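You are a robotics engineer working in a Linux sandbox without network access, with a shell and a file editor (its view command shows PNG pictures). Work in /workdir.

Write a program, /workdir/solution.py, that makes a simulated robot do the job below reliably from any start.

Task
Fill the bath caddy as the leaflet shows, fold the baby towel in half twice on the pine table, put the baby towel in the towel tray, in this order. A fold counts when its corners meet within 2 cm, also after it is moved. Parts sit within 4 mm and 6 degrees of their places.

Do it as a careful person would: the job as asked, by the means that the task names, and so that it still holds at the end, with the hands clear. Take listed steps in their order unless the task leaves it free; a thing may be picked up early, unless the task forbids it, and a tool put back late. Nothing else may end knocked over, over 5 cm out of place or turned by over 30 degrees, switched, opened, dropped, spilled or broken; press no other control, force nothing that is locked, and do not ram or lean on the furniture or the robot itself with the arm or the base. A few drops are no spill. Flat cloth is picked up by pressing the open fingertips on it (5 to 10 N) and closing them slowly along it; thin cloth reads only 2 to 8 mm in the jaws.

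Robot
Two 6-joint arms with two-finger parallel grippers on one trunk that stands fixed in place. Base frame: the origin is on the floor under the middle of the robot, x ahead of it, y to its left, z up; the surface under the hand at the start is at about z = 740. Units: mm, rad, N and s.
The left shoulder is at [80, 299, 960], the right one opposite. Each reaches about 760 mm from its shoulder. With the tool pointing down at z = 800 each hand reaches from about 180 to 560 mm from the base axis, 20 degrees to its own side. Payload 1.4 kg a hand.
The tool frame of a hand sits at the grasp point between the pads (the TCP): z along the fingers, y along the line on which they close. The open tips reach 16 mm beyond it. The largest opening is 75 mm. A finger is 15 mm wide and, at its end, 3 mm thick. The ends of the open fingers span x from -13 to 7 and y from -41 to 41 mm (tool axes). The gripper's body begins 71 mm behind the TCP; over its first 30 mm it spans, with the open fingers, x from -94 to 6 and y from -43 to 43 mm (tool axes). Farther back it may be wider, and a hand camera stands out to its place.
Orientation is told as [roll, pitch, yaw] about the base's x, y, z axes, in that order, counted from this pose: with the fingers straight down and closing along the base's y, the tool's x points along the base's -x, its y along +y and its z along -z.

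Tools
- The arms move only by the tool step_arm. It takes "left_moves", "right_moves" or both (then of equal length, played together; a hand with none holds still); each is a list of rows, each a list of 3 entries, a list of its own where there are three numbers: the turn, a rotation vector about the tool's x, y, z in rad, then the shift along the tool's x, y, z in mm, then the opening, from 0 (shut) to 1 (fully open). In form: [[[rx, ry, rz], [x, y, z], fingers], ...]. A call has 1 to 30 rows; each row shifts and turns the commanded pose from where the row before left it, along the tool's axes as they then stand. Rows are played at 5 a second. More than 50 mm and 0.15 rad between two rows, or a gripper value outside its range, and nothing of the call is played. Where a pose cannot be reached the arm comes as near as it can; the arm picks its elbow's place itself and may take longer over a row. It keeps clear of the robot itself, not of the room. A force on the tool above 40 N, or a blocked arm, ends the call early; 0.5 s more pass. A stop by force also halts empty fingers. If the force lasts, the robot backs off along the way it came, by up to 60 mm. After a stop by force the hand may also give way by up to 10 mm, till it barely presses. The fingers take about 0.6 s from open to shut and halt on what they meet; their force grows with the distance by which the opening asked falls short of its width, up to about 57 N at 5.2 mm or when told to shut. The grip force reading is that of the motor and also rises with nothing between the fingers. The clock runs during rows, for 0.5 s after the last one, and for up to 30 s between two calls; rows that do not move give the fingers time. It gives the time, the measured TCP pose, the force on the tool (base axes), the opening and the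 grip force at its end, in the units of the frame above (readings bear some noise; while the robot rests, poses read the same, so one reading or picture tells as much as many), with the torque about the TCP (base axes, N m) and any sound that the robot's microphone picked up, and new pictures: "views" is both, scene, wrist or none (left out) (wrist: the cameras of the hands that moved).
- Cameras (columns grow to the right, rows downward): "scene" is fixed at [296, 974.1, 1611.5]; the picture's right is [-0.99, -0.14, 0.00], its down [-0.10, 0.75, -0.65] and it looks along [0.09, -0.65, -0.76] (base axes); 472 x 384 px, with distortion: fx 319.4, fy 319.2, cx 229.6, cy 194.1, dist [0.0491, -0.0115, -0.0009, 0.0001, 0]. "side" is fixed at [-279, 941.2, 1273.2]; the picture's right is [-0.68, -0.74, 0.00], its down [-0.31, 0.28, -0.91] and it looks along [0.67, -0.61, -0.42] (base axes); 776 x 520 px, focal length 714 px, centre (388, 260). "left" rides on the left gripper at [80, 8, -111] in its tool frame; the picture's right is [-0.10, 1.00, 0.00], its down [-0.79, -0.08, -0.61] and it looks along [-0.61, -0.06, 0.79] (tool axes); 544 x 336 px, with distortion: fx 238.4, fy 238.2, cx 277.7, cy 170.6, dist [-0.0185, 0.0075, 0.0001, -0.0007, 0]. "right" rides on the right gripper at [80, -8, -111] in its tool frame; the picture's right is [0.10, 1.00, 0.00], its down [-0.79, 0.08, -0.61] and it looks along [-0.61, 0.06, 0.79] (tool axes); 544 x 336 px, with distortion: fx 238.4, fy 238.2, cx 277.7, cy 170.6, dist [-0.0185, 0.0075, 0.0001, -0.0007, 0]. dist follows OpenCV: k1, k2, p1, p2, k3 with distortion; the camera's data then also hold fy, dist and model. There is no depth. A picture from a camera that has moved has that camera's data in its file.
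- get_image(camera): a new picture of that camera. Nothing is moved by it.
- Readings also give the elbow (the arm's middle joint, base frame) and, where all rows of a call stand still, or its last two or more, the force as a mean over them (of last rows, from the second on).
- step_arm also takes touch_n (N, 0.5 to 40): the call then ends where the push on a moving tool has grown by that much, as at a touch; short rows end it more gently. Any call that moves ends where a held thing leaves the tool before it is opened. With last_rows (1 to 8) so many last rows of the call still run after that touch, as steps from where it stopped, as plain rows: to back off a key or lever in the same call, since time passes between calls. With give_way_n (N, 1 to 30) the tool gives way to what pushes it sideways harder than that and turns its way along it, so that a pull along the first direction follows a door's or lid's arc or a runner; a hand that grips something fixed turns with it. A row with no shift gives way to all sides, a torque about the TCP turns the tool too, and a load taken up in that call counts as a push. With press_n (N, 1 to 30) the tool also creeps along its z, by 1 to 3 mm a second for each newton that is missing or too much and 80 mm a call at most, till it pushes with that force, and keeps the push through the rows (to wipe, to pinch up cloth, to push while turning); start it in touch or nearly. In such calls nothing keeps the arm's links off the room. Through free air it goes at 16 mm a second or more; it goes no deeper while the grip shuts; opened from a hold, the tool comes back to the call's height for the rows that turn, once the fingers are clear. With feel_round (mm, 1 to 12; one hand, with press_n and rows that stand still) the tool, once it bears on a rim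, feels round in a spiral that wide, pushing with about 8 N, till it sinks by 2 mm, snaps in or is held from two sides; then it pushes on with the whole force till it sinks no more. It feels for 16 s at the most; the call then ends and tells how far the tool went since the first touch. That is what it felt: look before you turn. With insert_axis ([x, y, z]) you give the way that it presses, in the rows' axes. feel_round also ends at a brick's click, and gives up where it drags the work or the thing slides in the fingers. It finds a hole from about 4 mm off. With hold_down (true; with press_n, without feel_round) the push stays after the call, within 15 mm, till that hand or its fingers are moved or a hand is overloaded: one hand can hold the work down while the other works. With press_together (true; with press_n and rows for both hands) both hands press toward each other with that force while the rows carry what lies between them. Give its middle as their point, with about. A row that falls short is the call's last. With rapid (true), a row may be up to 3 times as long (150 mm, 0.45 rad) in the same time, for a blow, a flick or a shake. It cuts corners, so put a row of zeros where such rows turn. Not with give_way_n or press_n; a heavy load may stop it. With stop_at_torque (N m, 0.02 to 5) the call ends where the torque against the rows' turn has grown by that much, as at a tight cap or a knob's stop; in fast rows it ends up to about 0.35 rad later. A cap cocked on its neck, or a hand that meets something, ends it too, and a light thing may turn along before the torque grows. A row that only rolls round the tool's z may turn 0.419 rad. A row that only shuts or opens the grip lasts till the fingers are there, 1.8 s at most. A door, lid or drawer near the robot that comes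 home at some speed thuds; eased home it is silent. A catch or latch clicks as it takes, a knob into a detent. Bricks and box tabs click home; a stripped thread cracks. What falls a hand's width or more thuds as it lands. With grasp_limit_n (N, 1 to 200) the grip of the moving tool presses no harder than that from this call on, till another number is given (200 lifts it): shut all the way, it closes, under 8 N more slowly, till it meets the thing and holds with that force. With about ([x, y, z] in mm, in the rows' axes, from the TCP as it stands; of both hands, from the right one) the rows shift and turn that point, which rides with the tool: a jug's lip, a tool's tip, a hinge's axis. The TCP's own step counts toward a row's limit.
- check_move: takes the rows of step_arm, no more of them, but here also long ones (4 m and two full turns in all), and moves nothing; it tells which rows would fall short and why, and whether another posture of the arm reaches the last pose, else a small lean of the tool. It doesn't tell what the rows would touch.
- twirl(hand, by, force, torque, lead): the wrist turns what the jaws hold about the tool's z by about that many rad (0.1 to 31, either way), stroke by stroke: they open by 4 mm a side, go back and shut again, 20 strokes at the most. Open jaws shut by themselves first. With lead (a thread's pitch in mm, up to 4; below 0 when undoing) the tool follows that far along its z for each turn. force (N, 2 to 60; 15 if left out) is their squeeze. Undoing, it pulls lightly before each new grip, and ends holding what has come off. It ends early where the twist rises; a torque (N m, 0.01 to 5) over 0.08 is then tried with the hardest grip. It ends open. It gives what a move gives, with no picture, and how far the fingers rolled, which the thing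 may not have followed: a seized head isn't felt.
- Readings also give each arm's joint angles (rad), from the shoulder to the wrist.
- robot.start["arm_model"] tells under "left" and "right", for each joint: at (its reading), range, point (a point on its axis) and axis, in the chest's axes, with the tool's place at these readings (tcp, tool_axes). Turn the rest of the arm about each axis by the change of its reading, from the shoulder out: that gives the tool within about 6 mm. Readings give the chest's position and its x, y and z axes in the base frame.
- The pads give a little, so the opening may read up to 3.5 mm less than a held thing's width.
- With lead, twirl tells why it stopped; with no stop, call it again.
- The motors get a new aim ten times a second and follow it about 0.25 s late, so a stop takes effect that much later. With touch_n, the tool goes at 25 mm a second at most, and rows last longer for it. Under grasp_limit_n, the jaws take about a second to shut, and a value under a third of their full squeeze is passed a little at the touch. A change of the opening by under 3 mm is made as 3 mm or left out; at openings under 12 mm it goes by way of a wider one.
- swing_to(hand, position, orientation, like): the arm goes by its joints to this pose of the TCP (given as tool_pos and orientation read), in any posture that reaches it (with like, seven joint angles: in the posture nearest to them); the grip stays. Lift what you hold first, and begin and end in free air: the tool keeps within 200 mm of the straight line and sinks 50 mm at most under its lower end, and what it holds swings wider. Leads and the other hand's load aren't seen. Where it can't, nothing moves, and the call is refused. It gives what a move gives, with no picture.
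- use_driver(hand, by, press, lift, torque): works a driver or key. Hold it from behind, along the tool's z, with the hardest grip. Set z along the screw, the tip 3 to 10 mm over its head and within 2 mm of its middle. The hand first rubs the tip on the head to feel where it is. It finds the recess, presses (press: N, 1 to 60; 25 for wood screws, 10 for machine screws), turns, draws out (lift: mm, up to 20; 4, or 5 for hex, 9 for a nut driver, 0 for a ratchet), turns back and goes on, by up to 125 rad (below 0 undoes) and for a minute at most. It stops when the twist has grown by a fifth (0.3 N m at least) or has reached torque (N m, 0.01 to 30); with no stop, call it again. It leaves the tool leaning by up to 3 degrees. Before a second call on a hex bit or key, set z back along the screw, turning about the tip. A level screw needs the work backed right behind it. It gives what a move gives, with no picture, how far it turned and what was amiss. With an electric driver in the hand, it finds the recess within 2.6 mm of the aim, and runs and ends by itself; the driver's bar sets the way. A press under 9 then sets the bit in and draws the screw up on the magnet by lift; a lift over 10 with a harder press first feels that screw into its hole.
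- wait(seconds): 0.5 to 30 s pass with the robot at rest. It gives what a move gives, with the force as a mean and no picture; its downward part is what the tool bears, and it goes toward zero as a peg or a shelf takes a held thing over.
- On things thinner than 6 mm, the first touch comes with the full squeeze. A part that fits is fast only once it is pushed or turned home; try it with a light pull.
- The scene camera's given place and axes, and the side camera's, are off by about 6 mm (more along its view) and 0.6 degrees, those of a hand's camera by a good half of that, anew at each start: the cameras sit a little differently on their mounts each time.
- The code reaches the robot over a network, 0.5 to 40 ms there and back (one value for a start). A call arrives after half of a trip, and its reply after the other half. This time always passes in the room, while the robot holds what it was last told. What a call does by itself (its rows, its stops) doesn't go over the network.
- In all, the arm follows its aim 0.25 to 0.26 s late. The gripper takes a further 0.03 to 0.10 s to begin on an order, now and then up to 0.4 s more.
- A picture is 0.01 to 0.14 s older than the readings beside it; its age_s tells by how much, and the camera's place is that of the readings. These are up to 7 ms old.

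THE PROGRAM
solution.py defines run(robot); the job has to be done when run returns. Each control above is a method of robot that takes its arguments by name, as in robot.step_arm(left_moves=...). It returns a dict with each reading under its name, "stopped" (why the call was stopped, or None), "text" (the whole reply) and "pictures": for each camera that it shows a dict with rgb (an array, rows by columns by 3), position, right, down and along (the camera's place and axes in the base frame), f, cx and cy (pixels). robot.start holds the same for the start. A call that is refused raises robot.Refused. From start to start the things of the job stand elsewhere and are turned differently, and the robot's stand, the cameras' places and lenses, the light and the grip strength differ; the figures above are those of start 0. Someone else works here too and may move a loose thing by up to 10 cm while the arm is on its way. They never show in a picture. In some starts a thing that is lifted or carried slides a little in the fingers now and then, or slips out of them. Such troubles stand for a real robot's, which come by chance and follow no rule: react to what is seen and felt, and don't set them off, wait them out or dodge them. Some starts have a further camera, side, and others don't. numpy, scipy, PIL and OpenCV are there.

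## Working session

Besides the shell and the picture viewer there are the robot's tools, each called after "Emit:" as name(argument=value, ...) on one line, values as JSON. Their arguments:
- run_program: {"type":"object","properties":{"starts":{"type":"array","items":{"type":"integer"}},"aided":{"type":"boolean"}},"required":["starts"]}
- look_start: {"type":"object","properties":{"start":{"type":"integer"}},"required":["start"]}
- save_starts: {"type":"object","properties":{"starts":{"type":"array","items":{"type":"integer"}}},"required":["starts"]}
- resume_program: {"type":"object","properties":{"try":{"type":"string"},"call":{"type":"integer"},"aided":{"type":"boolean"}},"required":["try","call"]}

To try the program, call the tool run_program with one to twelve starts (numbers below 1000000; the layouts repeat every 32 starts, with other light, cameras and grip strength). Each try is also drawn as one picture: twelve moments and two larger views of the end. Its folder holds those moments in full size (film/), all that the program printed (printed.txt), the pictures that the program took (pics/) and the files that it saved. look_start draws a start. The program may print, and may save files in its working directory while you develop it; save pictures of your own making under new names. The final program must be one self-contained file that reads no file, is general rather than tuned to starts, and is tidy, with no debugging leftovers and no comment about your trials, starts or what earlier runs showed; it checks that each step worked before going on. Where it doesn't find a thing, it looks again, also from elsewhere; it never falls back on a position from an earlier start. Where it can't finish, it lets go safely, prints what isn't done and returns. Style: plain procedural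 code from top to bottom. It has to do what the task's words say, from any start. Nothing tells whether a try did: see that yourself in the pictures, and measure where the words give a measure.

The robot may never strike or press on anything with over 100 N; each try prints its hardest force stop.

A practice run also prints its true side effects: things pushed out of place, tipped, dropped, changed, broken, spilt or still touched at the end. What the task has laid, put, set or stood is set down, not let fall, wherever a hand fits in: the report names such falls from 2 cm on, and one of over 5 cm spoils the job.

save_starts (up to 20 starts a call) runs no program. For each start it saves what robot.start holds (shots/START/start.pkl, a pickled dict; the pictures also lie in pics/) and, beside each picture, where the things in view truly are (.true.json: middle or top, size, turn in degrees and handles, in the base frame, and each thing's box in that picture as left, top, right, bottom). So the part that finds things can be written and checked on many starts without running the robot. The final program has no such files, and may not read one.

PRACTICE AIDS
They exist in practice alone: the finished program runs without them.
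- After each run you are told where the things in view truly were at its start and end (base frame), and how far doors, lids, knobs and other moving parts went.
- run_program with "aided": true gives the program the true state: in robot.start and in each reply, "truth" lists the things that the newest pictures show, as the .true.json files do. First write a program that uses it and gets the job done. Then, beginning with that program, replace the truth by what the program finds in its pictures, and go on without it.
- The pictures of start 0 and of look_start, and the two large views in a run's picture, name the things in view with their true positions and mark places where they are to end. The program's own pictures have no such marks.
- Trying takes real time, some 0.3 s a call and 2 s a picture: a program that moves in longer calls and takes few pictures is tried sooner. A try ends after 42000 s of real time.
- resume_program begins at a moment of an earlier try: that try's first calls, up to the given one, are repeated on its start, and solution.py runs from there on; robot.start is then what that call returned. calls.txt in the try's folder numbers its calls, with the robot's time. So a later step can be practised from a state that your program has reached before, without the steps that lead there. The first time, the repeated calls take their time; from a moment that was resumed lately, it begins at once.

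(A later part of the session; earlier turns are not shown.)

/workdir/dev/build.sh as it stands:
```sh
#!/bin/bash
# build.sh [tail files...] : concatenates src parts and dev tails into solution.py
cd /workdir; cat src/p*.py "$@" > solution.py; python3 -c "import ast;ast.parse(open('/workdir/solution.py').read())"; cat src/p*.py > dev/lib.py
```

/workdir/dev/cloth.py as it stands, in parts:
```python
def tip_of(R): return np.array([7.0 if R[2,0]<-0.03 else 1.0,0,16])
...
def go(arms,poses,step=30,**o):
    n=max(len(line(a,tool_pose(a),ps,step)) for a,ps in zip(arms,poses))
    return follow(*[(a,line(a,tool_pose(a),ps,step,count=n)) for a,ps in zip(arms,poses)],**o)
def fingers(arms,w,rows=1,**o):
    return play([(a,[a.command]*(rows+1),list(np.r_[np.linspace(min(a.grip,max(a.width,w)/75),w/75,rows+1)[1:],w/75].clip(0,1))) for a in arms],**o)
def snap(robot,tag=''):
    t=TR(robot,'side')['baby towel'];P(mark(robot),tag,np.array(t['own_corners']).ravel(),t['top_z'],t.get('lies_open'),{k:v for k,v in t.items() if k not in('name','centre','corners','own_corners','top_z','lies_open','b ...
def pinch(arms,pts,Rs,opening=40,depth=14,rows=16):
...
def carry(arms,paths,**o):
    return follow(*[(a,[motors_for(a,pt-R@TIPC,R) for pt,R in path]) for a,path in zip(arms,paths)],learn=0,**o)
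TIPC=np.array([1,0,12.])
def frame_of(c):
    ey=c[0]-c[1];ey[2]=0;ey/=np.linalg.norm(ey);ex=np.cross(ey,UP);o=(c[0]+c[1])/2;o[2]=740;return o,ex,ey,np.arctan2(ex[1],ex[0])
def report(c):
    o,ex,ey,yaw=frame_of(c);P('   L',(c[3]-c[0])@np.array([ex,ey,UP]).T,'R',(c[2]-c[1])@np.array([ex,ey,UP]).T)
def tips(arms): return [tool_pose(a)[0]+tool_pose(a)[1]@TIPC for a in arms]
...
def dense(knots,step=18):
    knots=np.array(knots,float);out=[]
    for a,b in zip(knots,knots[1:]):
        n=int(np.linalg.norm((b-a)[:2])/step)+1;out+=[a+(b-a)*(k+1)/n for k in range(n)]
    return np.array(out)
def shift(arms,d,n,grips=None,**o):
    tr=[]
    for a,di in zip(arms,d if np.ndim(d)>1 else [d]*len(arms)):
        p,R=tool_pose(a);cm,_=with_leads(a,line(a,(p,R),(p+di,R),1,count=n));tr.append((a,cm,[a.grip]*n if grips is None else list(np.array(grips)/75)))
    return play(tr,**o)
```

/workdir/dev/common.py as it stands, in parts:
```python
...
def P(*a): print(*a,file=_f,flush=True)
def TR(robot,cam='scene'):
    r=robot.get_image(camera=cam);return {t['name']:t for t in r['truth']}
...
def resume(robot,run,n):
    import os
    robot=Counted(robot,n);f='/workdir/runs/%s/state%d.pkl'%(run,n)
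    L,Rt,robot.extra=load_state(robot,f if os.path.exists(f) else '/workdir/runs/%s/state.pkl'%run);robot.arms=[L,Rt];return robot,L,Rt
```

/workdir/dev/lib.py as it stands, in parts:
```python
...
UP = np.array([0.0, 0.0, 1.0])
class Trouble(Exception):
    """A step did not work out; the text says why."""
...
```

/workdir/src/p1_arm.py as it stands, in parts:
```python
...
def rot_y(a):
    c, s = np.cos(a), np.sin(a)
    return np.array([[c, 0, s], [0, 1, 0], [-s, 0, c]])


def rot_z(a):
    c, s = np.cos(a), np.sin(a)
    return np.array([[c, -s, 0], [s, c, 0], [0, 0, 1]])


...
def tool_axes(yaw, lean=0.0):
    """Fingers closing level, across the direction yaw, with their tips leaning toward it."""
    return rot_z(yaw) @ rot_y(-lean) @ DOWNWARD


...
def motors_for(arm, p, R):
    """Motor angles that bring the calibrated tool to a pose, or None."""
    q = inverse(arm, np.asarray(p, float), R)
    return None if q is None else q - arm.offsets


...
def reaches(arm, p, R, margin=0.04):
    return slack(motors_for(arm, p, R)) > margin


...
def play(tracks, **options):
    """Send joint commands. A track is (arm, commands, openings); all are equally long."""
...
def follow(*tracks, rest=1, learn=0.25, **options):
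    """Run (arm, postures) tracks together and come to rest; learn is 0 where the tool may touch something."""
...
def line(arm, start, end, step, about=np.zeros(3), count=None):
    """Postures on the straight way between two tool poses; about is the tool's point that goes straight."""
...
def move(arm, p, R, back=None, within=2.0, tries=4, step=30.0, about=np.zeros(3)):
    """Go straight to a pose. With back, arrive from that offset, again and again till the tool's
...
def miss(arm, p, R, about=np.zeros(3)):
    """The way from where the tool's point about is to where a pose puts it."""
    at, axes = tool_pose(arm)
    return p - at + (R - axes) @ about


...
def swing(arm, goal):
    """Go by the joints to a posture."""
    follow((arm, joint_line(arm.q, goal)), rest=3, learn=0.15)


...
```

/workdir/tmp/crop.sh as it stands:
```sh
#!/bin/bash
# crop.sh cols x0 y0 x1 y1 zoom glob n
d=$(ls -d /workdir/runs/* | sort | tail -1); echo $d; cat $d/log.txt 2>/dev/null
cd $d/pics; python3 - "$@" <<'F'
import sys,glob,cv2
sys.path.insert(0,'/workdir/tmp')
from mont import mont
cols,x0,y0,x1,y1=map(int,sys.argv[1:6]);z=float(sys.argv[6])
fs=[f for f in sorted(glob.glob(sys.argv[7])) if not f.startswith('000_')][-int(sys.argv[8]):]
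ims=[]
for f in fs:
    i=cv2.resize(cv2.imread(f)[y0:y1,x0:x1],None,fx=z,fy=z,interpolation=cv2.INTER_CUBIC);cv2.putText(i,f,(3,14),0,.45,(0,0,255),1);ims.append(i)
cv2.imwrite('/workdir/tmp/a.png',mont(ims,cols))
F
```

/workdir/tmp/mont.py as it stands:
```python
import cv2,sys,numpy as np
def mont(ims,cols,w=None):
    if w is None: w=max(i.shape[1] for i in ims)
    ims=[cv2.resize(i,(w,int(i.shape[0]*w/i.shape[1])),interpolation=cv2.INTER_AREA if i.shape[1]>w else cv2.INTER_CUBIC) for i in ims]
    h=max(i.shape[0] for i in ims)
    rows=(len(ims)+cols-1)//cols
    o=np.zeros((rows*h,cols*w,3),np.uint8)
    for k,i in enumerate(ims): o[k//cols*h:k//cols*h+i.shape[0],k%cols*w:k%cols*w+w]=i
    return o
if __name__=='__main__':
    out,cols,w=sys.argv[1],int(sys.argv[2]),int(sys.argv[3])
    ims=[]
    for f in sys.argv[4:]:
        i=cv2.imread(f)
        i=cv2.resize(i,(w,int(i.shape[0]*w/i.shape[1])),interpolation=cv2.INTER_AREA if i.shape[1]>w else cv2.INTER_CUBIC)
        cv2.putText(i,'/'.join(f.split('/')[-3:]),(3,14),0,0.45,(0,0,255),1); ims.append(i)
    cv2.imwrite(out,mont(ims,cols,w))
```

View /workdir/tmp/a.png

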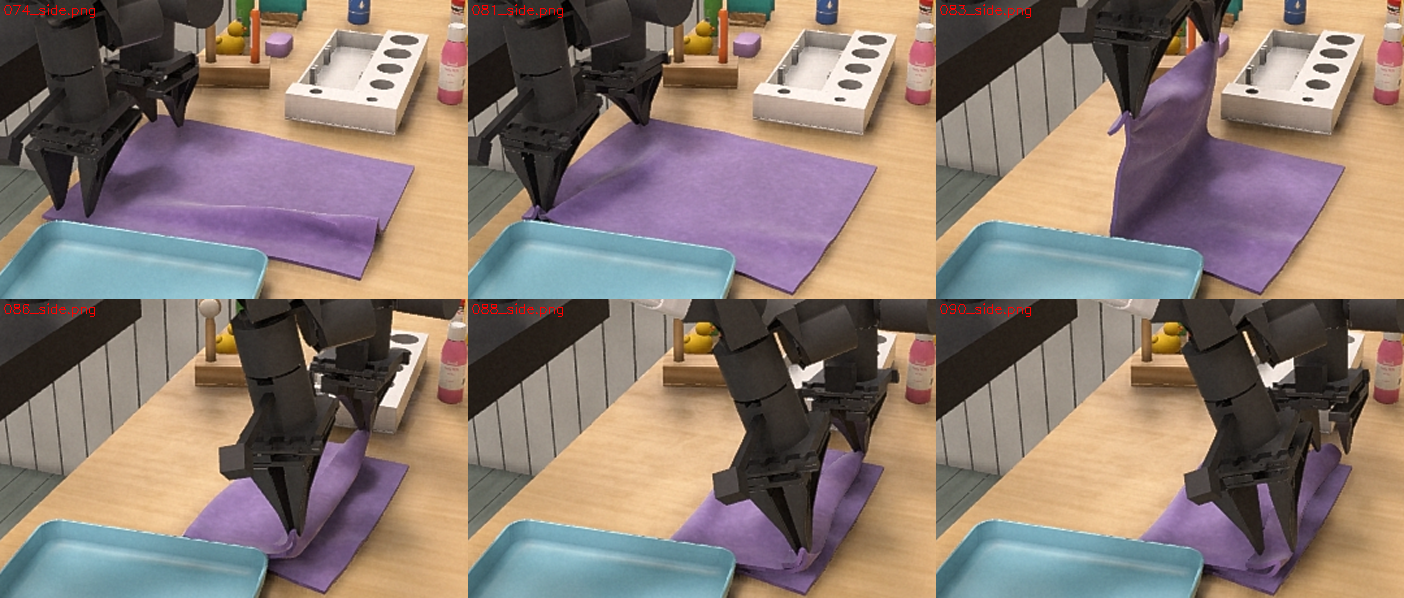

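```bash
cd /workdir && cp dev/tail_x.py tmp/x_nearfar.py && cat > dev/tail_x.py <<'E'
def run(robot):
    robot,L,Rt=resume(robot,'027_start10',73)
    arms=[L,Rt]
    shift(arms,30*UP,3);snap(robot,'a')
    shift(arms,120*UP-[80,0,0],4);c=snap(robot,'up');report(c[::-1])
E
dev/build.sh dev/common.py dev/cloth.py dev/tail_x.py
```

```text
(no output)
```

Emit:
resume_program(try="027_start10", call=73, aided=true)

```text
start 10: the program ran to its end; ended at 115 s after 4 calls; force stops 0; side effects: none; picture: runs/028_start10/film.png
truly, at the start (base frame, mm): bath caddy middle [509.0, 408.0, 760.0], turned -90.0 degrees; bath foam bottle middle [640.0, 632.0, 802.0], turned 59.0 degrees; shampoo bottle middle [447.0, 669.0, 799.0], turned 23.0 degrees; body milk bottle middle [631.0, 406.0, 794.0], turned -1.0 degrees; massage oil bottle middle [287.0, 553.0, 789.0], turned -96.0 degrees; caddy divider middle [318.0, 673.0, 769.0], turned -83.0 degrees; caddy divider middle [325.0, 622.0, 769.0], turned -83.0 degrees; baby soap middle [361.0, 499.0, 752.0], turned -90.0 degrees; cream jar middle [613.0, 723.0, 763.0], turned -1.0 degrees; little duck middle [292.0, 465.0, 764.0], turned 53.0 degrees; baby hairbrush middle [305.0, 357.0, 805.0], turned -74.0 degrees; bath thermometer middle [363.0, 377.0, 797.0], turned -74.0 degrees; baby towel middle [440.0, 95.0, 745.0], its own corners [[278.0, 233.0, 743.0], [266.0, -26.0, 743.0], [602.0, -21.0, 743.0], [616.0, 205.0, 743.0]], 96% lying open; pine table top [645.0, 250.0, 740.0], turned -90.0 degrees; towel tray top [416.0, -143.0, 744.0], turned -85.0 degrees; brush block middle [334.0, 368.0, 756.0], turned -74.0 degrees
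truly, at the end (base frame, mm): bath caddy middle [509.0, 408.0, 760.0], turned -90.0 degrees; bath foam bottle middle [640.0, 632.0, 802.0], turned 59.0 degrees; shampoo bottle middle [447.0, 669.0, 799.0], turned 23.0 degrees; body milk bottle middle [631.0, 406.0, 794.0], turned -1.0 degrees; massage oil bottle middle [287.0, 553.0, 789.0], turned -96.0 degrees; caddy divider middle [318.0, 673.0, 769.0], turned -83.0 degrees; caddy divider middle [325.0, 622.0, 769.0], turned -83.0 degrees; baby soap middle [361.0, 499.0, 752.0], turned -90.0 degrees; cream jar middle [613.0, 723.0, 763.0], turned -1.0 degrees; little duck middle [292.0, 465.0, 764.0], turned 53.0 degrees; baby hairbrush middle [305.0, 357.0, 805.0], turned -74.0 degrees; bath thermometer middle [363.0, 377.0, 797.0], turned -74.0 degrees; baby towel middle [533.0, 86.0, 748.0], its own corners [[584.0, 216.0, 766.0], [561.0, -34.0, 759.0], [588.0, -51.0, 743.0], [618.0, 202.0, 743.0]], 47% lying open; pine table top [645.0, 250.0, 740.0], turned -90.0 degrees; towel tray top [416.0, -143.0, 744.0], turned -85.0 degrees; towel tray middle [416.0, -143.0, 754.0], turned -85.0 degrees
```

```bash
cd /workdir && tmp/crop.sh 3 330 250 560 420 2.3 '*side.png' 2
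```

```text
/workdir/runs/028_start10
75 a [584. 216. 766. 561. -34. 759. 588. -51. 743. 618. 202. 743.] 769.0 0.47 {}
77 up [584. 216. 766. 561. -34. 759. 588. -51. 743. 618. 202. 743.] 769.0 0.47 {}
   L [-35.4   9.9  23. ] R [-28.8  13.7  16. ]
```

View /workdir/tmp/a.png

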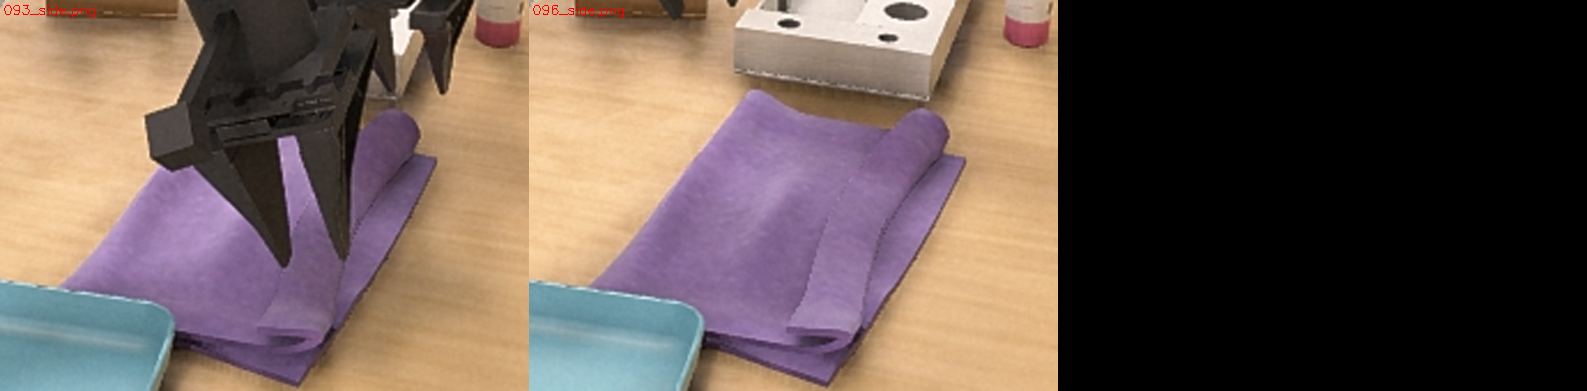

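```bash
cd /workdir
python3 - <<'E'
s=open('/workdir/dev/cloth.py').read()
s+='''
def axes_for(a,pt,yaw,toward,least=0.0,margin=.08):
    for l in np.arange(least,1.3,.02):
        R=rot_z(toward)@rot_y(-l)@tool_axes(yaw-toward)
        if reaches(a,pt-R@TIPC,R,margin): return R
    raise Trouble('no lean')
'''
open('/workdir/dev/cloth.py','w').write(s)
E
cat > dev/tail_x.py <<'E'
def run(robot):
    robot,L,Rt=resume(robot,'018_start10',54)
    c=snap(robot,'start');arms=[L,Rt];o,ex,ey,yaw=frame_of(c);S=(1,-1)
    Y0,Y1=np.radians(132),np.radians(45)
    pts=[c[0]+19*ex-19*ey,c[1]+19*ex+19*ey]
    for p in pts:p[2]=743
    Rs=[tool_axes(yaw-s*Y0,.1) for s in S]
    go(arms,[(p+200*UP+[0,s*40,0],R) for p,R,s in zip(pts,Rs,S)])
    pinch(arms,pts,Rs,opening=32,rows=6,depth=14);c2=snap(robot,'pinched')
    t=tips(arms);u0=np.mean([(p-o)@ex for p in t]);P(u0,[(p-o)@ey for p in t])
    uf=(c2[2]+c2[3]-2*o)@ex/2
    K=dense([[u0,8,0],[u0+25,40,.1],[uf-169,145,.5],[uf-65,55,1],[uf-22,25,1]])
    def pose(a,s,p,u,h,w):
        pt=o+u*ex+h*UP+ey*((p-o)@ey);y=yaw-s*(Y0+(Y1-Y0)*w)
        return pt,axes_for(a,pt,y,y if w>.9 else -s*1.0,.15)
    paths=[[pose(a,s,p,*k) for k in K] for a,p,s in zip(arms,t,S)];P([p[-1][1][:,2]*100 for p in paths])
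    n=len(K);top=K[:,1].argmax()+1
    for k0,k1 in((0,top),(top,n-3),(n-3,n)):
        carry(arms,[p[k0:k1] for p in paths]);snap(robot,'k%d'%k1);P([(a.width,t-p[k1-1][0]) for a,t,p in zip(arms,tips(arms),paths)])
    fingers(arms,40,1);snap(robot,'open')
    shift(arms,30*UP,3);shift(arms,120*UP-[80,0,0],4);c=snap(robot,'up');report(c[::-1])
E
dev/build.sh dev/common.py dev/cloth.py dev/tail_x.py
```

```text
(no output)
```

Emit:
resume_program(try="018_start10", call=54, aided=true)

```text
start 10: the program crashed; ended at 112 s after 14 calls; force stops 0; side effects: bp towel is still touched; picture: runs/029_start10/film.png
truly, at the start (base frame, mm): bath caddy middle [509.0, 408.0, 760.0], turned -90.0 degrees; bath foam bottle middle [640.0, 632.0, 802.0], turned 59.0 degrees; shampoo bottle middle [447.0, 669.0, 799.0], turned 23.0 degrees; body milk bottle middle [631.0, 406.0, 794.0], turned -1.0 degrees; massage oil bottle middle [287.0, 553.0, 789.0], turned -96.0 degrees; caddy divider middle [318.0, 673.0, 769.0], turned -83.0 degrees; caddy divider middle [325.0, 622.0, 769.0], turned -83.0 degrees; baby soap middle [361.0, 499.0, 752.0], turned -90.0 degrees; cream jar middle [613.0, 723.0, 763.0], turned -1.0 degrees; little duck middle [292.0, 465.0, 764.0], turned 53.0 degrees; baby hairbrush middle [305.0, 357.0, 805.0], turned -74.0 degrees; bath thermometer middle [363.0, 377.0, 797.0], turned -74.0 degrees; baby towel middle [440.0, 95.0, 745.0], its own corners [[278.0, 233.0, 743.0], [266.0, -26.0, 743.0], [602.0, -21.0, 743.0], [616.0, 205.0, 743.0]], 96% lying open; pine table top [645.0, 250.0, 740.0], turned -90.0 degrees; towel tray top [416.0, -143.0, 744.0], turned -85.0 degrees; brush block middle [334.0, 368.0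, 756.0], turned -74.0 degrees
truly, at the end (base frame, mm): bath caddy middle [509.0, 408.0, 760.0], turned -90.0 degrees; bath foam bottle middle [640.0, 632.0, 802.0], turned 59.0 degrees; shampoo bottle middle [447.0, 669.0, 799.0], turned 23.0 degrees; body milk bottle middle [631.0, 406.0, 794.0], turned -1.0 degrees; massage oil bottle middle [287.0, 553.0, 789.0], turned -96.0 degrees; caddy divider middle [318.0, 673.0, 769.0], turned -83.0 degrees; caddy divider middle [325.0, 622.0, 769.0], turned -83.0 degrees; baby soap middle [361.0, 499.0, 752.0], turned -90.0 degrees; cream jar middle [613.0, 723.0, 763.0], turned -1.0 degrees; little duck middle [292.0, 465.0, 764.0], turned 53.0 degrees; baby hairbrush middle [305.0, 357.0, 805.0], turned -74.0 degrees; bath thermometer middle [363.0, 377.0, 797.0], turned -74.0 degrees; baby towel middle [441.0, 93.0, 746.0], its own corners [[280.0, 224.0, 743.0], [306.0, -17.0, 762.0], [601.0, -26.0, 743.0], [613.0, 206.0, 743.0]], 94% lying open; pine table top [645.0, 250.0, 740.0], turned -90.0 degrees; towel tray top [416.0, -143.0, 744.0], turned -85.0 degrees; brush block middle [334.0, 368.0, 756.0], turned -74.0 degrees
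Traceback (most recent call last):
  File "solution.py", line 682, in run
    carry(arms,[p[k0:k1] for p in paths]);snap(robot,'k%d'%k1);P([(a.width,t-p[k1-1][0]) for a,t,p in zip(arms,tips(arms),paths)])
    ~~~~~^^^^^^^^^^^^^^^^^^^^^^^^^^^^^^^^
  File "solution.py", line 640, in carry
    return follow(*[(a,[motors_for(a,pt-R@TIPC,R) for pt,R in path]) for a,path in zip(arms,paths)],learn=0,**o)
  File "solution.py", line 238, in follow
    reply = play([(arm, commands + commands[-1:] * rest, [arm.grip] * (len(commands) + rest))
  File "solution.py", line 218, in play
    raise Trouble(str(reply["stopped"]))
<run_path>.Trouble: stopped in row 4 (left hand): the held thing left the tool; the commanded pose is now the measured one
```

```bash
cd /workdir && tmp/crop.sh 3 200 190 560 420 1.3 '*side.png' 6
```

```text
/workdir/runs/029_start10
55 start [278. 233. 743. 266. -26. 743. 602. -21. 743. 616. 205. 743.] 770.0 0.96 {}
miss [array([ 1.5, -1.4,  0.2]), array([-1.4,  1.7, -2.2])]
pressed [array([ 0. , -1. , -0.8]), array([-2.1,  0.4,  1.6])]
60 pressed [278. 233. 741. 269. -24. 741. 602. -21. 743. 616. 205. 743.] 770.0 0.96 {}
STOP stopped in row 2 (left hand): the held thing left the tool; the commanded pose is now the measured one [21.4, 21.4]
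width [0.0, 2.7] [array([-8.7,  1.6, -2. ]), array([-7.2, -4. ,  1.4])]
65 pinched [302. 215. 742. 287.  -9. 741. 600. -26. 743. 613. 206. 743.] 767.0 0.94 {}
23.500925408947097 [np.float64(105.26244809545679), np.float64(-101.92750138470159)]
[array([ 19.3, -21.1, -95.8]), array([ 33.5,  30.5, -89.2])]
```

View /workdir/tmp/a.png

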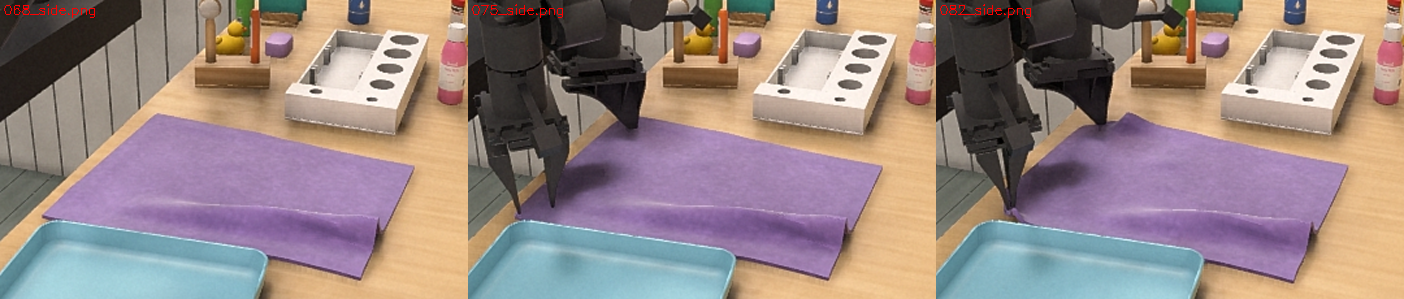

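```bash
cd /workdir && cp dev/tail_x.py tmp/x_diag.py && cat >> dev/cloth.py <<'E'
def pinch1(a,pt,R,opening,depth,steps,limit=None):
    p=pt-R@tip_of(R);a.grip=opening/75;stops=0
    move(a,p+40*UP,R);move(a,p+8*UP,R,12*UP,within=1.5,tries=2)
    def press(): follow((a,line(a,(p+3*UP,R),(p-depth*UP,R),5,count=3)),learn=0,rest=1)
    press();z=miss(a,p,R)
    o={} if limit is None else dict(grasp_limit_n=limit)
    for w in steps:
        try: play([(a,[a.command],[w/75])],**o)
        except Trouble as e:
            stops+=1;a.grip=w/75;press()
    if limit: play([(a,[a.command]*2,[0,0])],grasp_limit_n=200)
    return p,stops,z,miss(a,p,R)
E
cat > dev/tail_x.py <<'E'
def run(robot):
    robot,L,Rt=resume(robot,'018_start10',54)
    c=snap(robot,'start')
    for k,(v,inner,opening,steps,limit) in enumerate([(-100,26,36,[30,24,18,12,6,0],None),(-50,20,36,[30,24,18,12,6,0],None),(0,32,40,[30,24,18,12,6,0],None),(50,26,36,[0],5),(100,26,36,[0],None),(-75,15,30,[24,18,12,6,0],None)]):
        o,ex,ey,yaw=frame_of(c);R=tool_axes(yaw-np.pi/2)
        pt=o+v*ey+(inner-opening/2)*ex+3*UP
        move(L,pt+100*UP,R)
        p,stops,z,m=pinch1(L,pt,R,opening,14,steps,limit);w=L.width
        try: shift([L],35*UP,3)
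        except Trouble as e: P(e)
        P(k,inner,opening,limit,'stops',stops,z,m,'width',w,L.width);snap(robot);robot.get_image(camera='left')
        move(L,p+6*UP-8*ex,R,step=10);fingers([L],36,1);shift([L],60*UP,3);t=TR(robot,'scene')['baby towel'];c=np.array(t['own_corners'],float)
E
dev/build.sh dev/common.py dev/cloth.py dev/tail_x.py
```

```text
(no output)
```

Emit:
resume_program(try="018_start10", call=54, aided=true)

```text
start 10: the program ran to its end; ended at 196 s after 97 calls; force stops 0; side effects: none; picture: runs/030_start10/film.png
truly, at the start (base frame, mm): bath caddy middle [509.0, 408.0, 760.0], turned -90.0 degrees; bath foam bottle middle [640.0, 632.0, 802.0], turned 59.0 degrees; shampoo bottle middle [447.0, 669.0, 799.0], turned 23.0 degrees; body milk bottle middle [631.0, 406.0, 794.0], turned -1.0 degrees; massage oil bottle middle [287.0, 553.0, 789.0], turned -96.0 degrees; caddy divider middle [318.0, 673.0, 769.0], turned -83.0 degrees; caddy divider middle [325.0, 622.0, 769.0], turned -83.0 degrees; baby soap middle [361.0, 499.0, 752.0], turned -90.0 degrees; cream jar middle [613.0, 723.0, 763.0], turned -1.0 degrees; little duck middle [292.0, 465.0, 764.0], turned 53.0 degrees; baby hairbrush middle [305.0, 357.0, 805.0], turned -74.0 degrees; bath thermometer middle [363.0, 377.0, 797.0], turned -74.0 degrees; baby towel middle [440.0, 95.0, 745.0], its own corners [[278.0, 233.0, 743.0], [266.0, -26.0, 743.0], [602.0, -21.0, 743.0], [616.0, 205.0, 743.0]], 96% lying open; pine table top [645.0, 250.0, 740.0], turned -90.0 degrees; towel tray top [416.0, -143.0, 744.0], turned -85.0 degrees; brush block middle [334.0, 368.0, 756.0], turned -74.0 degrees
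truly, at the end (base frame, mm): bath caddy middle [509.0, 408.0, 760.0], turned -90.0 degrees; bath foam bottle middle [640.0, 632.0, 802.0], turned 59.0 degrees; shampoo bottle middle [447.0, 669.0, 799.0], turned 23.0 degrees; body milk bottle middle [631.0, 406.0, 794.0], turned -1.0 degrees; massage oil bottle middle [287.0, 553.0, 789.0], turned -96.0 degrees; caddy divider middle [318.0, 673.0, 769.0], turned -83.0 degrees; caddy divider middle [325.0, 622.0, 769.0], turned -83.0 degrees; baby soap middle [361.0, 499.0, 752.0], turned -90.0 degrees; cream jar middle [613.0, 723.0, 763.0], turned -1.0 degrees; little duck middle [292.0, 465.0, 764.0], turned 53.0 degrees; baby hairbrush middle [305.0, 357.0, 805.0], turned -74.0 degrees; bath thermometer middle [363.0, 377.0, 797.0], turned -74.0 degrees; baby towel middle [387.0, 95.0, 742.0], its own corners [[228.0, 230.0, 743.0], [219.0, -20.0, 717.0], [545.0, -42.0, 743.0], [562.0, 214.0, 743.0]], 99% lying open; pine table top [645.0, 250.0, 740.0], turned -90.0 degrees; towel tray top [416.0, -143.0, 744.0], turned -85.0 degrees; towel tray middle [416.0, -143.0, 754.0], turned -85.0 degrees
```

```bash
cd /workdir && tmp/crop.sh 3 170 40 400 230 2 '*left.png' 6
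```

```text
/workdir/runs/030_start10
55 start [278. 233. 743. 266. -26. 743. 602. -21. 743. 616. 205. 743.] 770.0 0.96 {}
0 26 36 None stops 0 [-0.1  1.3 -2.2] [-2.3  2.2 -2.9] width 6.3 2.6
68  [276. 228. 743. 275. -26. 780. 597. -40. 743. 616. 205. 743.] 780.0 0.98 {}
1 20 36 None stops 0 [ 0.4  1.2 -2.1] [-6.4  1.6 -2.2] width 2.0 1.5
86  [272. 222. 743. 266. -29. 775. 590. -50. 743. 611. 205. 743.] 780.0 0.99 {}
2 32 40 None stops 0 [ 0.1  1.1 -1.4] [-16.7   3.1  -1.4] width 3.1 3.1
103  [265. 214. 754. 246. -11. 744. 581. -49. 743. 602. 204. 743.] 791.0 0.94 {}
3 26 36 5 stops 0 [ 0.   0.3 -1.2] [-8.9  1.  -1.4] width 7.1 3.2
117  [252. 217. 758. 229. -19. 744. 565. -45. 743. 587. 205. 743.] 783.0 0.97 {}
4 26 36 None stops 0 [ 0.2 -0.4 -0.6] [-13.6   1.1  -2.4] width 2.7 2.7
130  [265. 219. 779. 227. -21. 743. 565. -44. 743. 575. 212. 743.] 790.0 0.98 {}
5 15 30 None stops 0 [ 3.7 -4.  11.6] [ 1.6  0.  15.7] width 0.0 0.0
146  [228. 230. 743. 219. -20. 717. 545. -42. 743. 562. 214. 743.] 748.0 0.99 {}
```

View /workdir/tmp/a.png

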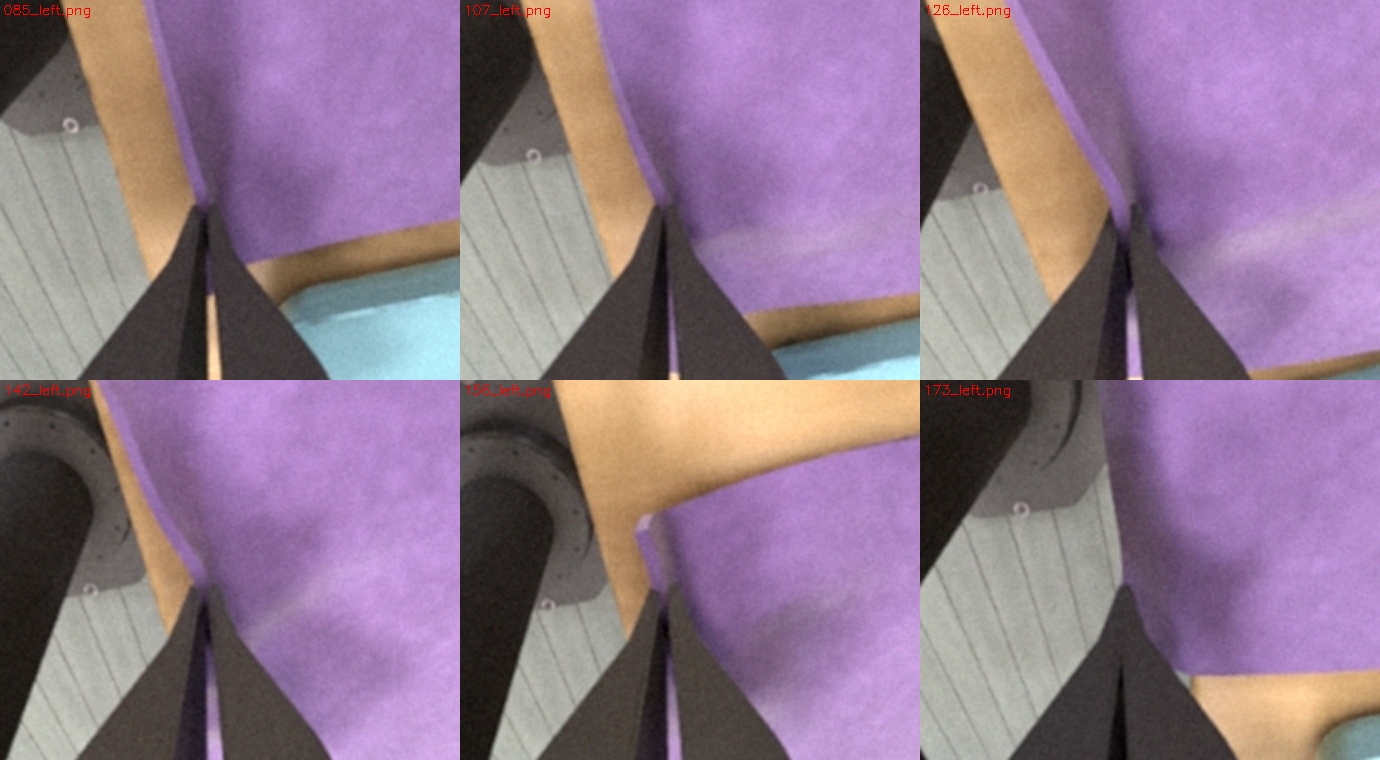

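```bash
cd /workdir
cat >> dev/cloth.py <<'E'
def edge_grip(arms,pts,Rs,opening=36,depth=14,steps=(24,12,0,0)):
    ps=[pt-R@tip_of(R) for pt,R in zip(pts,Rs)]
    for a in arms: a.grip=opening/75
    go(arms,[(p+50*UP,R) for p,R in zip(ps,Rs)])
    go(arms,[(p+10*UP,R) for p,R in zip(ps,Rs)],step=10,learn=.6)
    def press(): follow(*[(a,line(a,(p+5*UP,R),(p-depth*UP,R),5,count=3)) for a,p,R in zip(arms,ps,Rs)],learn=0,rest=1)
    press();z=[miss(a,p,R) for a,p,R in zip(arms,ps,Rs)]
    for w in steps:
        try: play([(a,[a.command],[w/75]) for a in arms])
        except Trouble as e:
            P('STOP',w,e)
            for a in arms:a.grip=w/75
            press()
    P('grip',z,[a.width for a in arms],[miss(a,p,R) for a,p,R in zip(arms,ps,Rs)])
E
cat > dev/tail_x.py <<'E'
def run(robot):
    robot,L,Rt=resume(robot,'018_start10',54)
    c=snap(robot,'start');arms=[L,Rt];o,ex,ey,yaw=frame_of(c);S=(1,-1)
    pts=[c[0]+6*ex-17*ey,c[1]+6*ex+17*ey]
    for p in pts:p[2]=743
    Rs=[tool_axes(yaw-s*np.pi/2,.12) for s in S]
    go(arms,[(p+200*UP+[0,s*40,0],R) for p,R,s in zip(pts,Rs,S)])
    edge_grip(arms,pts,Rs);c2=snap(robot,'pinched')
    t=tips(arms);u0=np.mean([(p-o)@ex for p in t]);P(u0,[(p-o)@ey for p in t])
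    def pose(a,s,p,u,h):
        pt=o+u*ex+h*UP+ey*s*110;R0=tool_axes(yaw-s*np.pi/2,.12)
        for l in np.arange(0,1.2,.02):
            R=rot_z(yaw)@rot_y(-l)@rot_z(-yaw)@R0
            if reaches(a,pt-R@TIPC,R,.08): return pt,R
    def seg(K,tag):
        paths=[[pose(a,s,p,*k) for k in dense(K)] for a,p,s in zip(arms,t,S)]
        carry(arms,paths);c=snap(robot,tag);P([(a.width,t-p[-1][0],p[-1][1][:,2]*100) for a,t,p in zip(arms,tips(arms),paths)]);return c
    c=seg([[u0,8],[u0,40],[-45,130]],'slid')
    uf=(c[2]+c[3]-2*o)@ex/2
    seg([[-45,130],[uf-169,165]],'top')
    seg([[uf-169,165],[uf-50,50]],'low')
    seg([[uf-50,50],[uf-10,26]],'end')
    fingers(arms,24,1);snap(robot,'open')
    shift(arms,30*UP,3);shift(arms,120*UP-[40,0,0],4);c=snap(robot,'up');report(c[::-1])
E
dev/build.sh dev/common.py dev/cloth.py dev/tail_x.py
```

```text
(no output)
```

Emit:
resume_program(try="018_start10", call=54, aided=true)

```text
start 10: the program crashed; ended at 100 s after 12 calls; force stops 0; side effects: bp towel is still touched; picture: runs/031_start10/film.png
truly, at the start (base frame, mm): bath caddy middle [509.0, 408.0, 760.0], turned -90.0 degrees; bath foam bottle middle [640.0, 632.0, 802.0], turned 59.0 degrees; shampoo bottle middle [447.0, 669.0, 799.0], turned 23.0 degrees; body milk bottle middle [631.0, 406.0, 794.0], turned -1.0 degrees; massage oil bottle middle [287.0, 553.0, 789.0], turned -96.0 degrees; caddy divider middle [318.0, 673.0, 769.0], turned -83.0 degrees; caddy divider middle [325.0, 622.0, 769.0], turned -83.0 degrees; baby soap middle [361.0, 499.0, 752.0], turned -90.0 degrees; cream jar middle [613.0, 723.0, 763.0], turned -1.0 degrees; little duck middle [292.0, 465.0, 764.0], turned 53.0 degrees; baby hairbrush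 middle [305.0, 357.0, 805.0], turned -74.0 degrees; bath thermometer middle [363.0, 377.0, 797.0], turned -74.0 degrees; baby towel middle [440.0, 95.0, 745.0], its own corners [[278.0, 233.0, 743.0], [266.0, -26.0, 743.0], [602.0, -21.0, 743.0], [616.0, 205.0, 743.0]], 96% lying open; pine table top [645.0, 250.0, 740.0], turned -90.0 degrees; towel tray top [416.0, -143.0, 744.0], turned -85.0 degrees; brush block middle [334.0, 368.0, 756.0], turned -74.0 degrees
truly, at the end (base frame, mm): bath caddy middle [509.0, 408.0, 760.0], turned -90.0 degrees; bath foam bottle middle [640.0, 632.0, 802.0], turned 59.0 degrees; shampoo bottle middle [447.0, 669.0, 799.0], turned 23.0 degrees; body milk bottle middle [631.0, 406.0, 794.0], turned -1.0 degrees; massage oil bottle middle [287.0, 553.0, 789.0], turned -96.0 degrees; caddy divider middle [318.0, 673.0, 769.0], turned -83.0 degrees; caddy divider middle [325.0, 622.0, 769.0], turned -83.0 degrees; baby soap middle [361.0, 499.0, 752.0], turned -90.0 degrees; cream jar middle [613.0, 723.0, 763.0], turned -1.0 degrees; little duck middle [292.0, 465.0, 764.0], turned 53.0 degrees; baby hairbrush middle [305.0, 357.0, 805.0], turned -74.0 degrees; bath thermometer middle [363.0, 377.0, 797.0], turned -74.0 degrees; baby towel middle [434.0, 90.0, 743.0], its own corners [[285.0, 231.0, 742.0], [277.0, -22.0, 742.0], [581.0, -55.0, 743.0], [614.0, 201.0, 743.0]], 97% lying open; pine table top [645.0, 250.0, 740.0], turned -90.0 degrees; towel tray top [416.0, -143.0, 744.0], turned -85.0 degrees; brush block middle [334.0, 368.0, 756.0], turned -74.0 degrees
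Traceback (most recent call last):
  File "solution.py", line 684, in edge_grip
    try: play([(a,[a.command],[w/75]) for a in arms])
         ~~~~^^^^^^^^^^^^^^^^^^^^^^^^^^^^^^^^^^^^^^^^
  File "solution.py", line 218, in play
    raise Trouble(str(reply["stopped"]))
<run_path>.Trouble: stopped in row 1 (right hand): the held thing left the tool; the commanded pose is now the measured one

During handling of the above exception, another exception occurred:

Traceback (most recent call last):
  File "solution.py", line 697, in run
    edge_grip(arms,pts,Rs);c2=snap(robot,'pinched')
    ~~~~~~~~~^^^^^^^^^^^^^
  File "solution.py", line 688, in edge_grip
    press()
    ~~~~~^^
  File "solution.py", line 681, in press
    def press(): follow(*[(a,line(a,(p+5*UP,R),(p-depth*UP,R),5,count=3)) for a,p,R in zip(arms,ps,Rs)],learn=0,rest=1)
                 ~~~~~~^^^^^^^^^^^^^^^^^^^^^^^^^^^^^^^^^^^^^^^^^^^^^^^^^^^^^^^^^^^^^^^^^^^^^^^^^^^^^^^^^^^^^^^^^^^^^^^^
  File "solution.py", line 238, in follow
    reply = play([(arm, commands + commands[-1:] * rest, [arm.grip] * (len(commands) + rest))
  File "solution.py", line 218, in play
    raise Trouble(str(reply["stopped"]))
<run_path>.Trouble: stopped in row 3 (right hand): the held thing left the tool; the commanded pose is now the measured one
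```

```bash
cd /workdir && tmp/crop.sh 3 170 190 530 420 1.3 '*side.png' 6
```

```text
/workdir/runs/031_start10
55 start [278. 233. 743. 266. -26. 743. 602. -21. 743. 616. 205. 743.] 770.0 0.96 {}
STOP 12 stopped in row 1 (right hand): the held thing left the tool; the commanded pose is now the measured one
```

View /workdir/tmp/a.png

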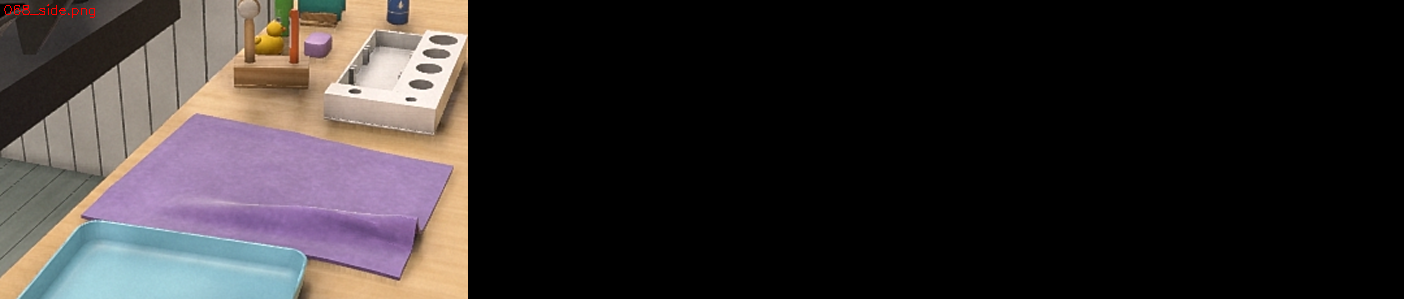

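```bash
cd /workdir && python3 - <<'E'
s=open('dev/cloth.py').read()
s=s.replace("steps=(24,12,0,0)):","steps=(0,0)):").replace("""            for a in arms:a.grip=w/75
            press()
""","")
open('dev/cloth.py','w').write(s)
E
dev/build.sh dev/common.py dev/cloth.py dev/tail_x.py
```

```text
(no output)
```

Emit:
resume_program(try="018_start10", call=54, aided=true)

```text
start 10: the program ran to its end; ended at 108 s after 21 calls; force stops 0; side effects: none; picture: runs/032_start10/film.png
truly, at the start (base frame, mm): bath caddy middle [509.0, 408.0, 760.0], turned -90.0 degrees; bath foam bottle middle [640.0, 632.0, 802.0], turned 59.0 degrees; shampoo bottle middle [447.0, 669.0, 799.0], turned 23.0 degrees; body milk bottle middle [631.0, 406.0, 794.0], turned -1.0 degrees; massage oil bottle middle [287.0, 553.0, 789.0], turned -96.0 degrees; caddy divider middle [318.0, 673.0, 769.0], turned -83.0 degrees; caddy divider middle [325.0, 622.0, 769.0], turned -83.0 degrees; baby soap middle [361.0, 499.0, 752.0], turned -90.0 degrees; cream jar middle [613.0, 723.0, 763.0], turned -1.0 degrees; little duck middle [292.0, 465.0, 764.0], turned 53.0 degrees; baby hairbrush middle [305.0, 357.0, 805.0], turned -74.0 degrees; bath thermometer middle [363.0, 377.0, 797.0], turned -74.0 degrees; baby towel middle [440.0, 95.0, 745.0], its own corners [[278.0, 233.0, 743.0], [266.0, -26.0, 743.0], [602.0, -21.0, 743.0], [616.0, 205.0, 743.0]], 96% lying open; pine table top [645.0, 250.0, 740.0], turned -90.0 degrees; towel tray top [416.0, -143.0, 744.0], turned -85.0 degrees; brush block middle [334.0, 368.0, 756.0], turned -74.0 degrees
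truly, at the end (base frame, mm): bath caddy middle [509.0, 408.0, 760.0], turned -90.0 degrees; bath foam bottle middle [640.0, 632.0, 802.0], turned 59.0 degrees; shampoo bottle middle [447.0, 669.0, 799.0], turned 23.0 degrees; body milk bottle middle [631.0, 406.0, 794.0], turned -1.0 degrees; massage oil bottle middle [287.0, 553.0, 789.0], turned -96.0 degrees; caddy divider middle [318.0, 673.0, 769.0], turned -83.0 degrees; caddy divider middle [325.0, 622.0, 769.0], turned -83.0 degrees; baby soap middle [361.0, 499.0, 752.0], turned -90.0 degrees; cream jar middle [613.0, 723.0, 763.0], turned -1.0 degrees; little duck middle [292.0, 465.0, 764.0], turned 53.0 degrees; baby hairbrush middle [305.0, 357.0, 805.0], turned -74.0 degrees; bath thermometer middle [363.0, 377.0, 797.0], turned -74.0 degrees; baby towel middle [424.0, 89.0, 746.0], its own corners [[516.0, 211.0, 749.0], [495.0, -34.0, 771.0], [495.0, -41.0, 743.0], [503.0, 216.0, 743.0]], 52% lying open; pine table top [645.0, 250.0, 740.0], turned -90.0 degrees; towel tray top [416.0, -143.0, 744.0], turned -85.0 degrees; towel tray middle [416.0, -143.0, 754.0], turned -85.0 degrees
```

```bash
cd /workdir && tmp/crop.sh 3 170 190 530 420 1.3 '*side.png' 6
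```

```text
/workdir/runs/032_start10
55 start [278. 233. 743. 266. -26. 743. 602. -21. 743. 616. 205. 743.] 770.0 0.96 {}
grip [array([ 0.2, -0.5, -0.5]), array([-1.4, -0.4,  1.8])] [5.3, 2.4] [array([-9.8, -2.2, -1.3]), array([-8.9, -7.5,  1.8])]
62 pinched [291. 231. 743. 280. -15. 744. 594. -45. 743. 613. 206. 743.] 757.0 0.96 {}
15.59115338841369 [np.float64(110.11041362028388), np.float64(-98.92638563943825)]
64 slid [236. 233. 863. 221. -16. 867. 495. -41. 743. 503. 216. 743.] 868.0 0.82 {}
[(2.4, array([ 2.9, -2.9,  0.7]), array([ -0.6, -12. , -99.3])), (2.4, array([3.3, 6.2, 0.2]), array([  0.6,  12. , -99.3]))]
66 top [339. 227. 898. 322. -21. 905. 495. -41. 743. 503. 216. 743.] 906.0 0.56 {}
[(2.4, array([ 3.1, -4. ,  0.1]), array([ -0.6, -12. , -99.3])), (2.4, array([1.2, 5.6, 1.7]), array([  0.6,  12. , -99.3]))]
68 low [454. 221. 783. 442. -27. 792. 495. -41. 743. 503. 216. 743.] 792.0 0.54 {}
[(2.4, array([-0.8, -3.7, -0.4]), array([ -0.6, -12. , -99.3])), (2.4, array([-0.2,  5.9,  2.7]), array([  0.6,  12. , -99.3]))]
70 end [495. 218. 762. 483. -29. 772. 495. -41. 743. 503. 216. 743.] 772.0 0.5 {}
[(2.4, array([-0.3, -4.1,  3.5]), array([ -0.6, -12. , -99.3])), (2.4, array([1. , 5.7, 4.3]), array([  0.6,  12. , -99.3]))]
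72 open [500. 211. 772. 484. -30. 776. 495. -41. 743. 503. 216. 743.] 776.0 0.51 {}
75 up [516. 211. 749. 495. -34. 771. 495. -41. 743. 503. 216. 743.] 771.0 0.52 {}
   L [13.1 -4.6  6. ] R [-0.2  7.  28. ]
```

View /workdir/tmp/a.png

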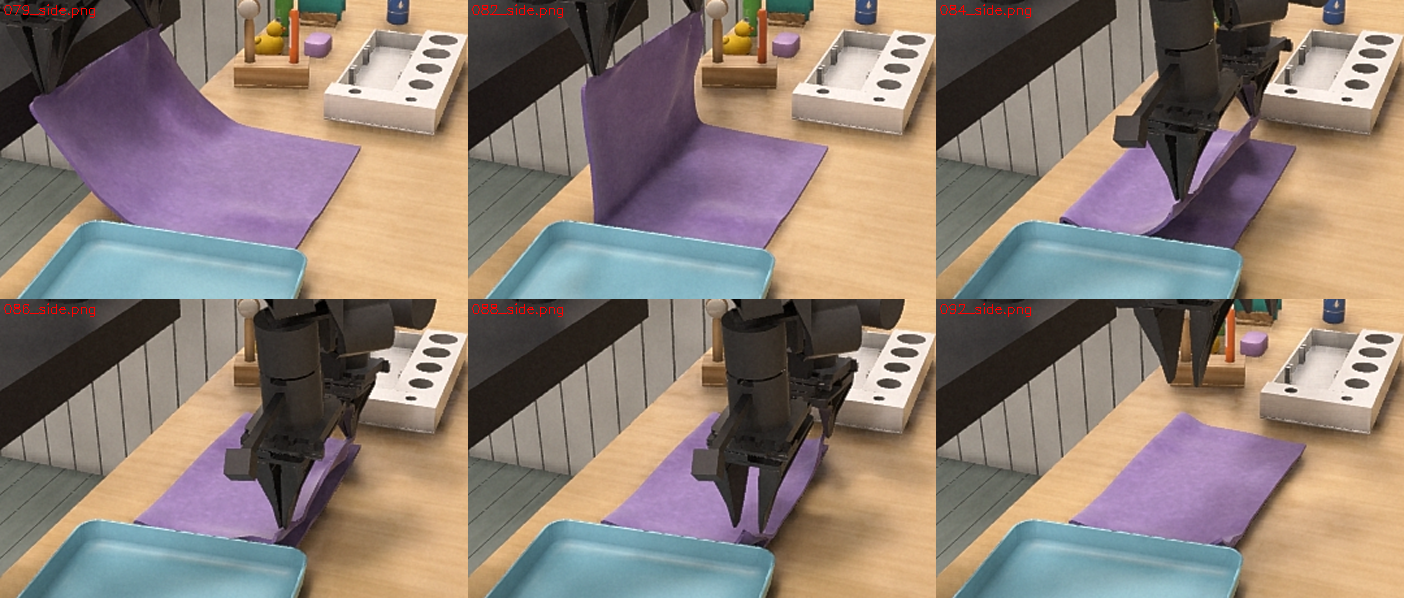

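```bash
cd /workdir && cp dev/tail_x.py tmp/x_fold1.py && python3 - <<'E'
s=open('dev/tail_x.py').read()
s=s.replace("def pose(a,s,p,u,h):","def pose(a,s,p,u,h,v):").replace("ey*s*110","ey*(s*108+v)")
a=s.index("    c=seg([[u0,8]");
s=s[:a]+'''    c=seg([[u0,8,5],[u0,40,5],[-45,130,50]],'slid')
    uf=(c[2]+c[3]-2*o)@ex/2;v=(c[2]+c[3]-2*o)@ey/2;P(uf,v)
    seg([[-45,130,50],[uf-169,158,v],[uf-50,46,v],[uf-14,24,v]],'end')
    fingers(arms,24,1)
    shift(arms,30*UP,3);shift(arms,120*UP-[40,0,0],4)
    swing(Rt,motors_for(Rt,[300,-330,1000],tool_axes(0,.1)));c=snap(robot,'up');report(c[::-1])
    o,ex,ey,yaw=frame_of(c[::-1]);R=tool_axes(yaw,.3)
    pt=o-78*ex+(130-6)*ey+7*UP
    swing(L,motors_for(L,pt+170*UP,R))
    edge_grip([L],[pt],[R]);c=snap(robot,'grip2')
    def seg2(K,tag):
        path=[]
        for v,h in dense(K):
            p=o-78*ex+v*ey+h*UP;path.append((p,axes_for(L,p,yaw,yaw,.3)))
        carry([L],[path]);c=snap(robot,tag);P(L.width,tips([L])[0]-path[-1][0],path[-1][1][:,2]*100)
    seg2([[118,12],[100,40],[0,122]],'top')
    seg2([[0,122],[-85,50],[-116,34]],'end')
    fingers([L],26,1);snap(robot,'open');shift([L],30*UP,3);shift([L],120*UP+[-40,100,0],4);c=snap(robot,'up');P((c-c[2])@np.array([ex,ey,UP]).T)
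'''
open('dev/tail_x.py','w').write(s)
E
dev/build.sh dev/common.py dev/cloth.py dev/tail_x.py
```

```text
(no output)
```

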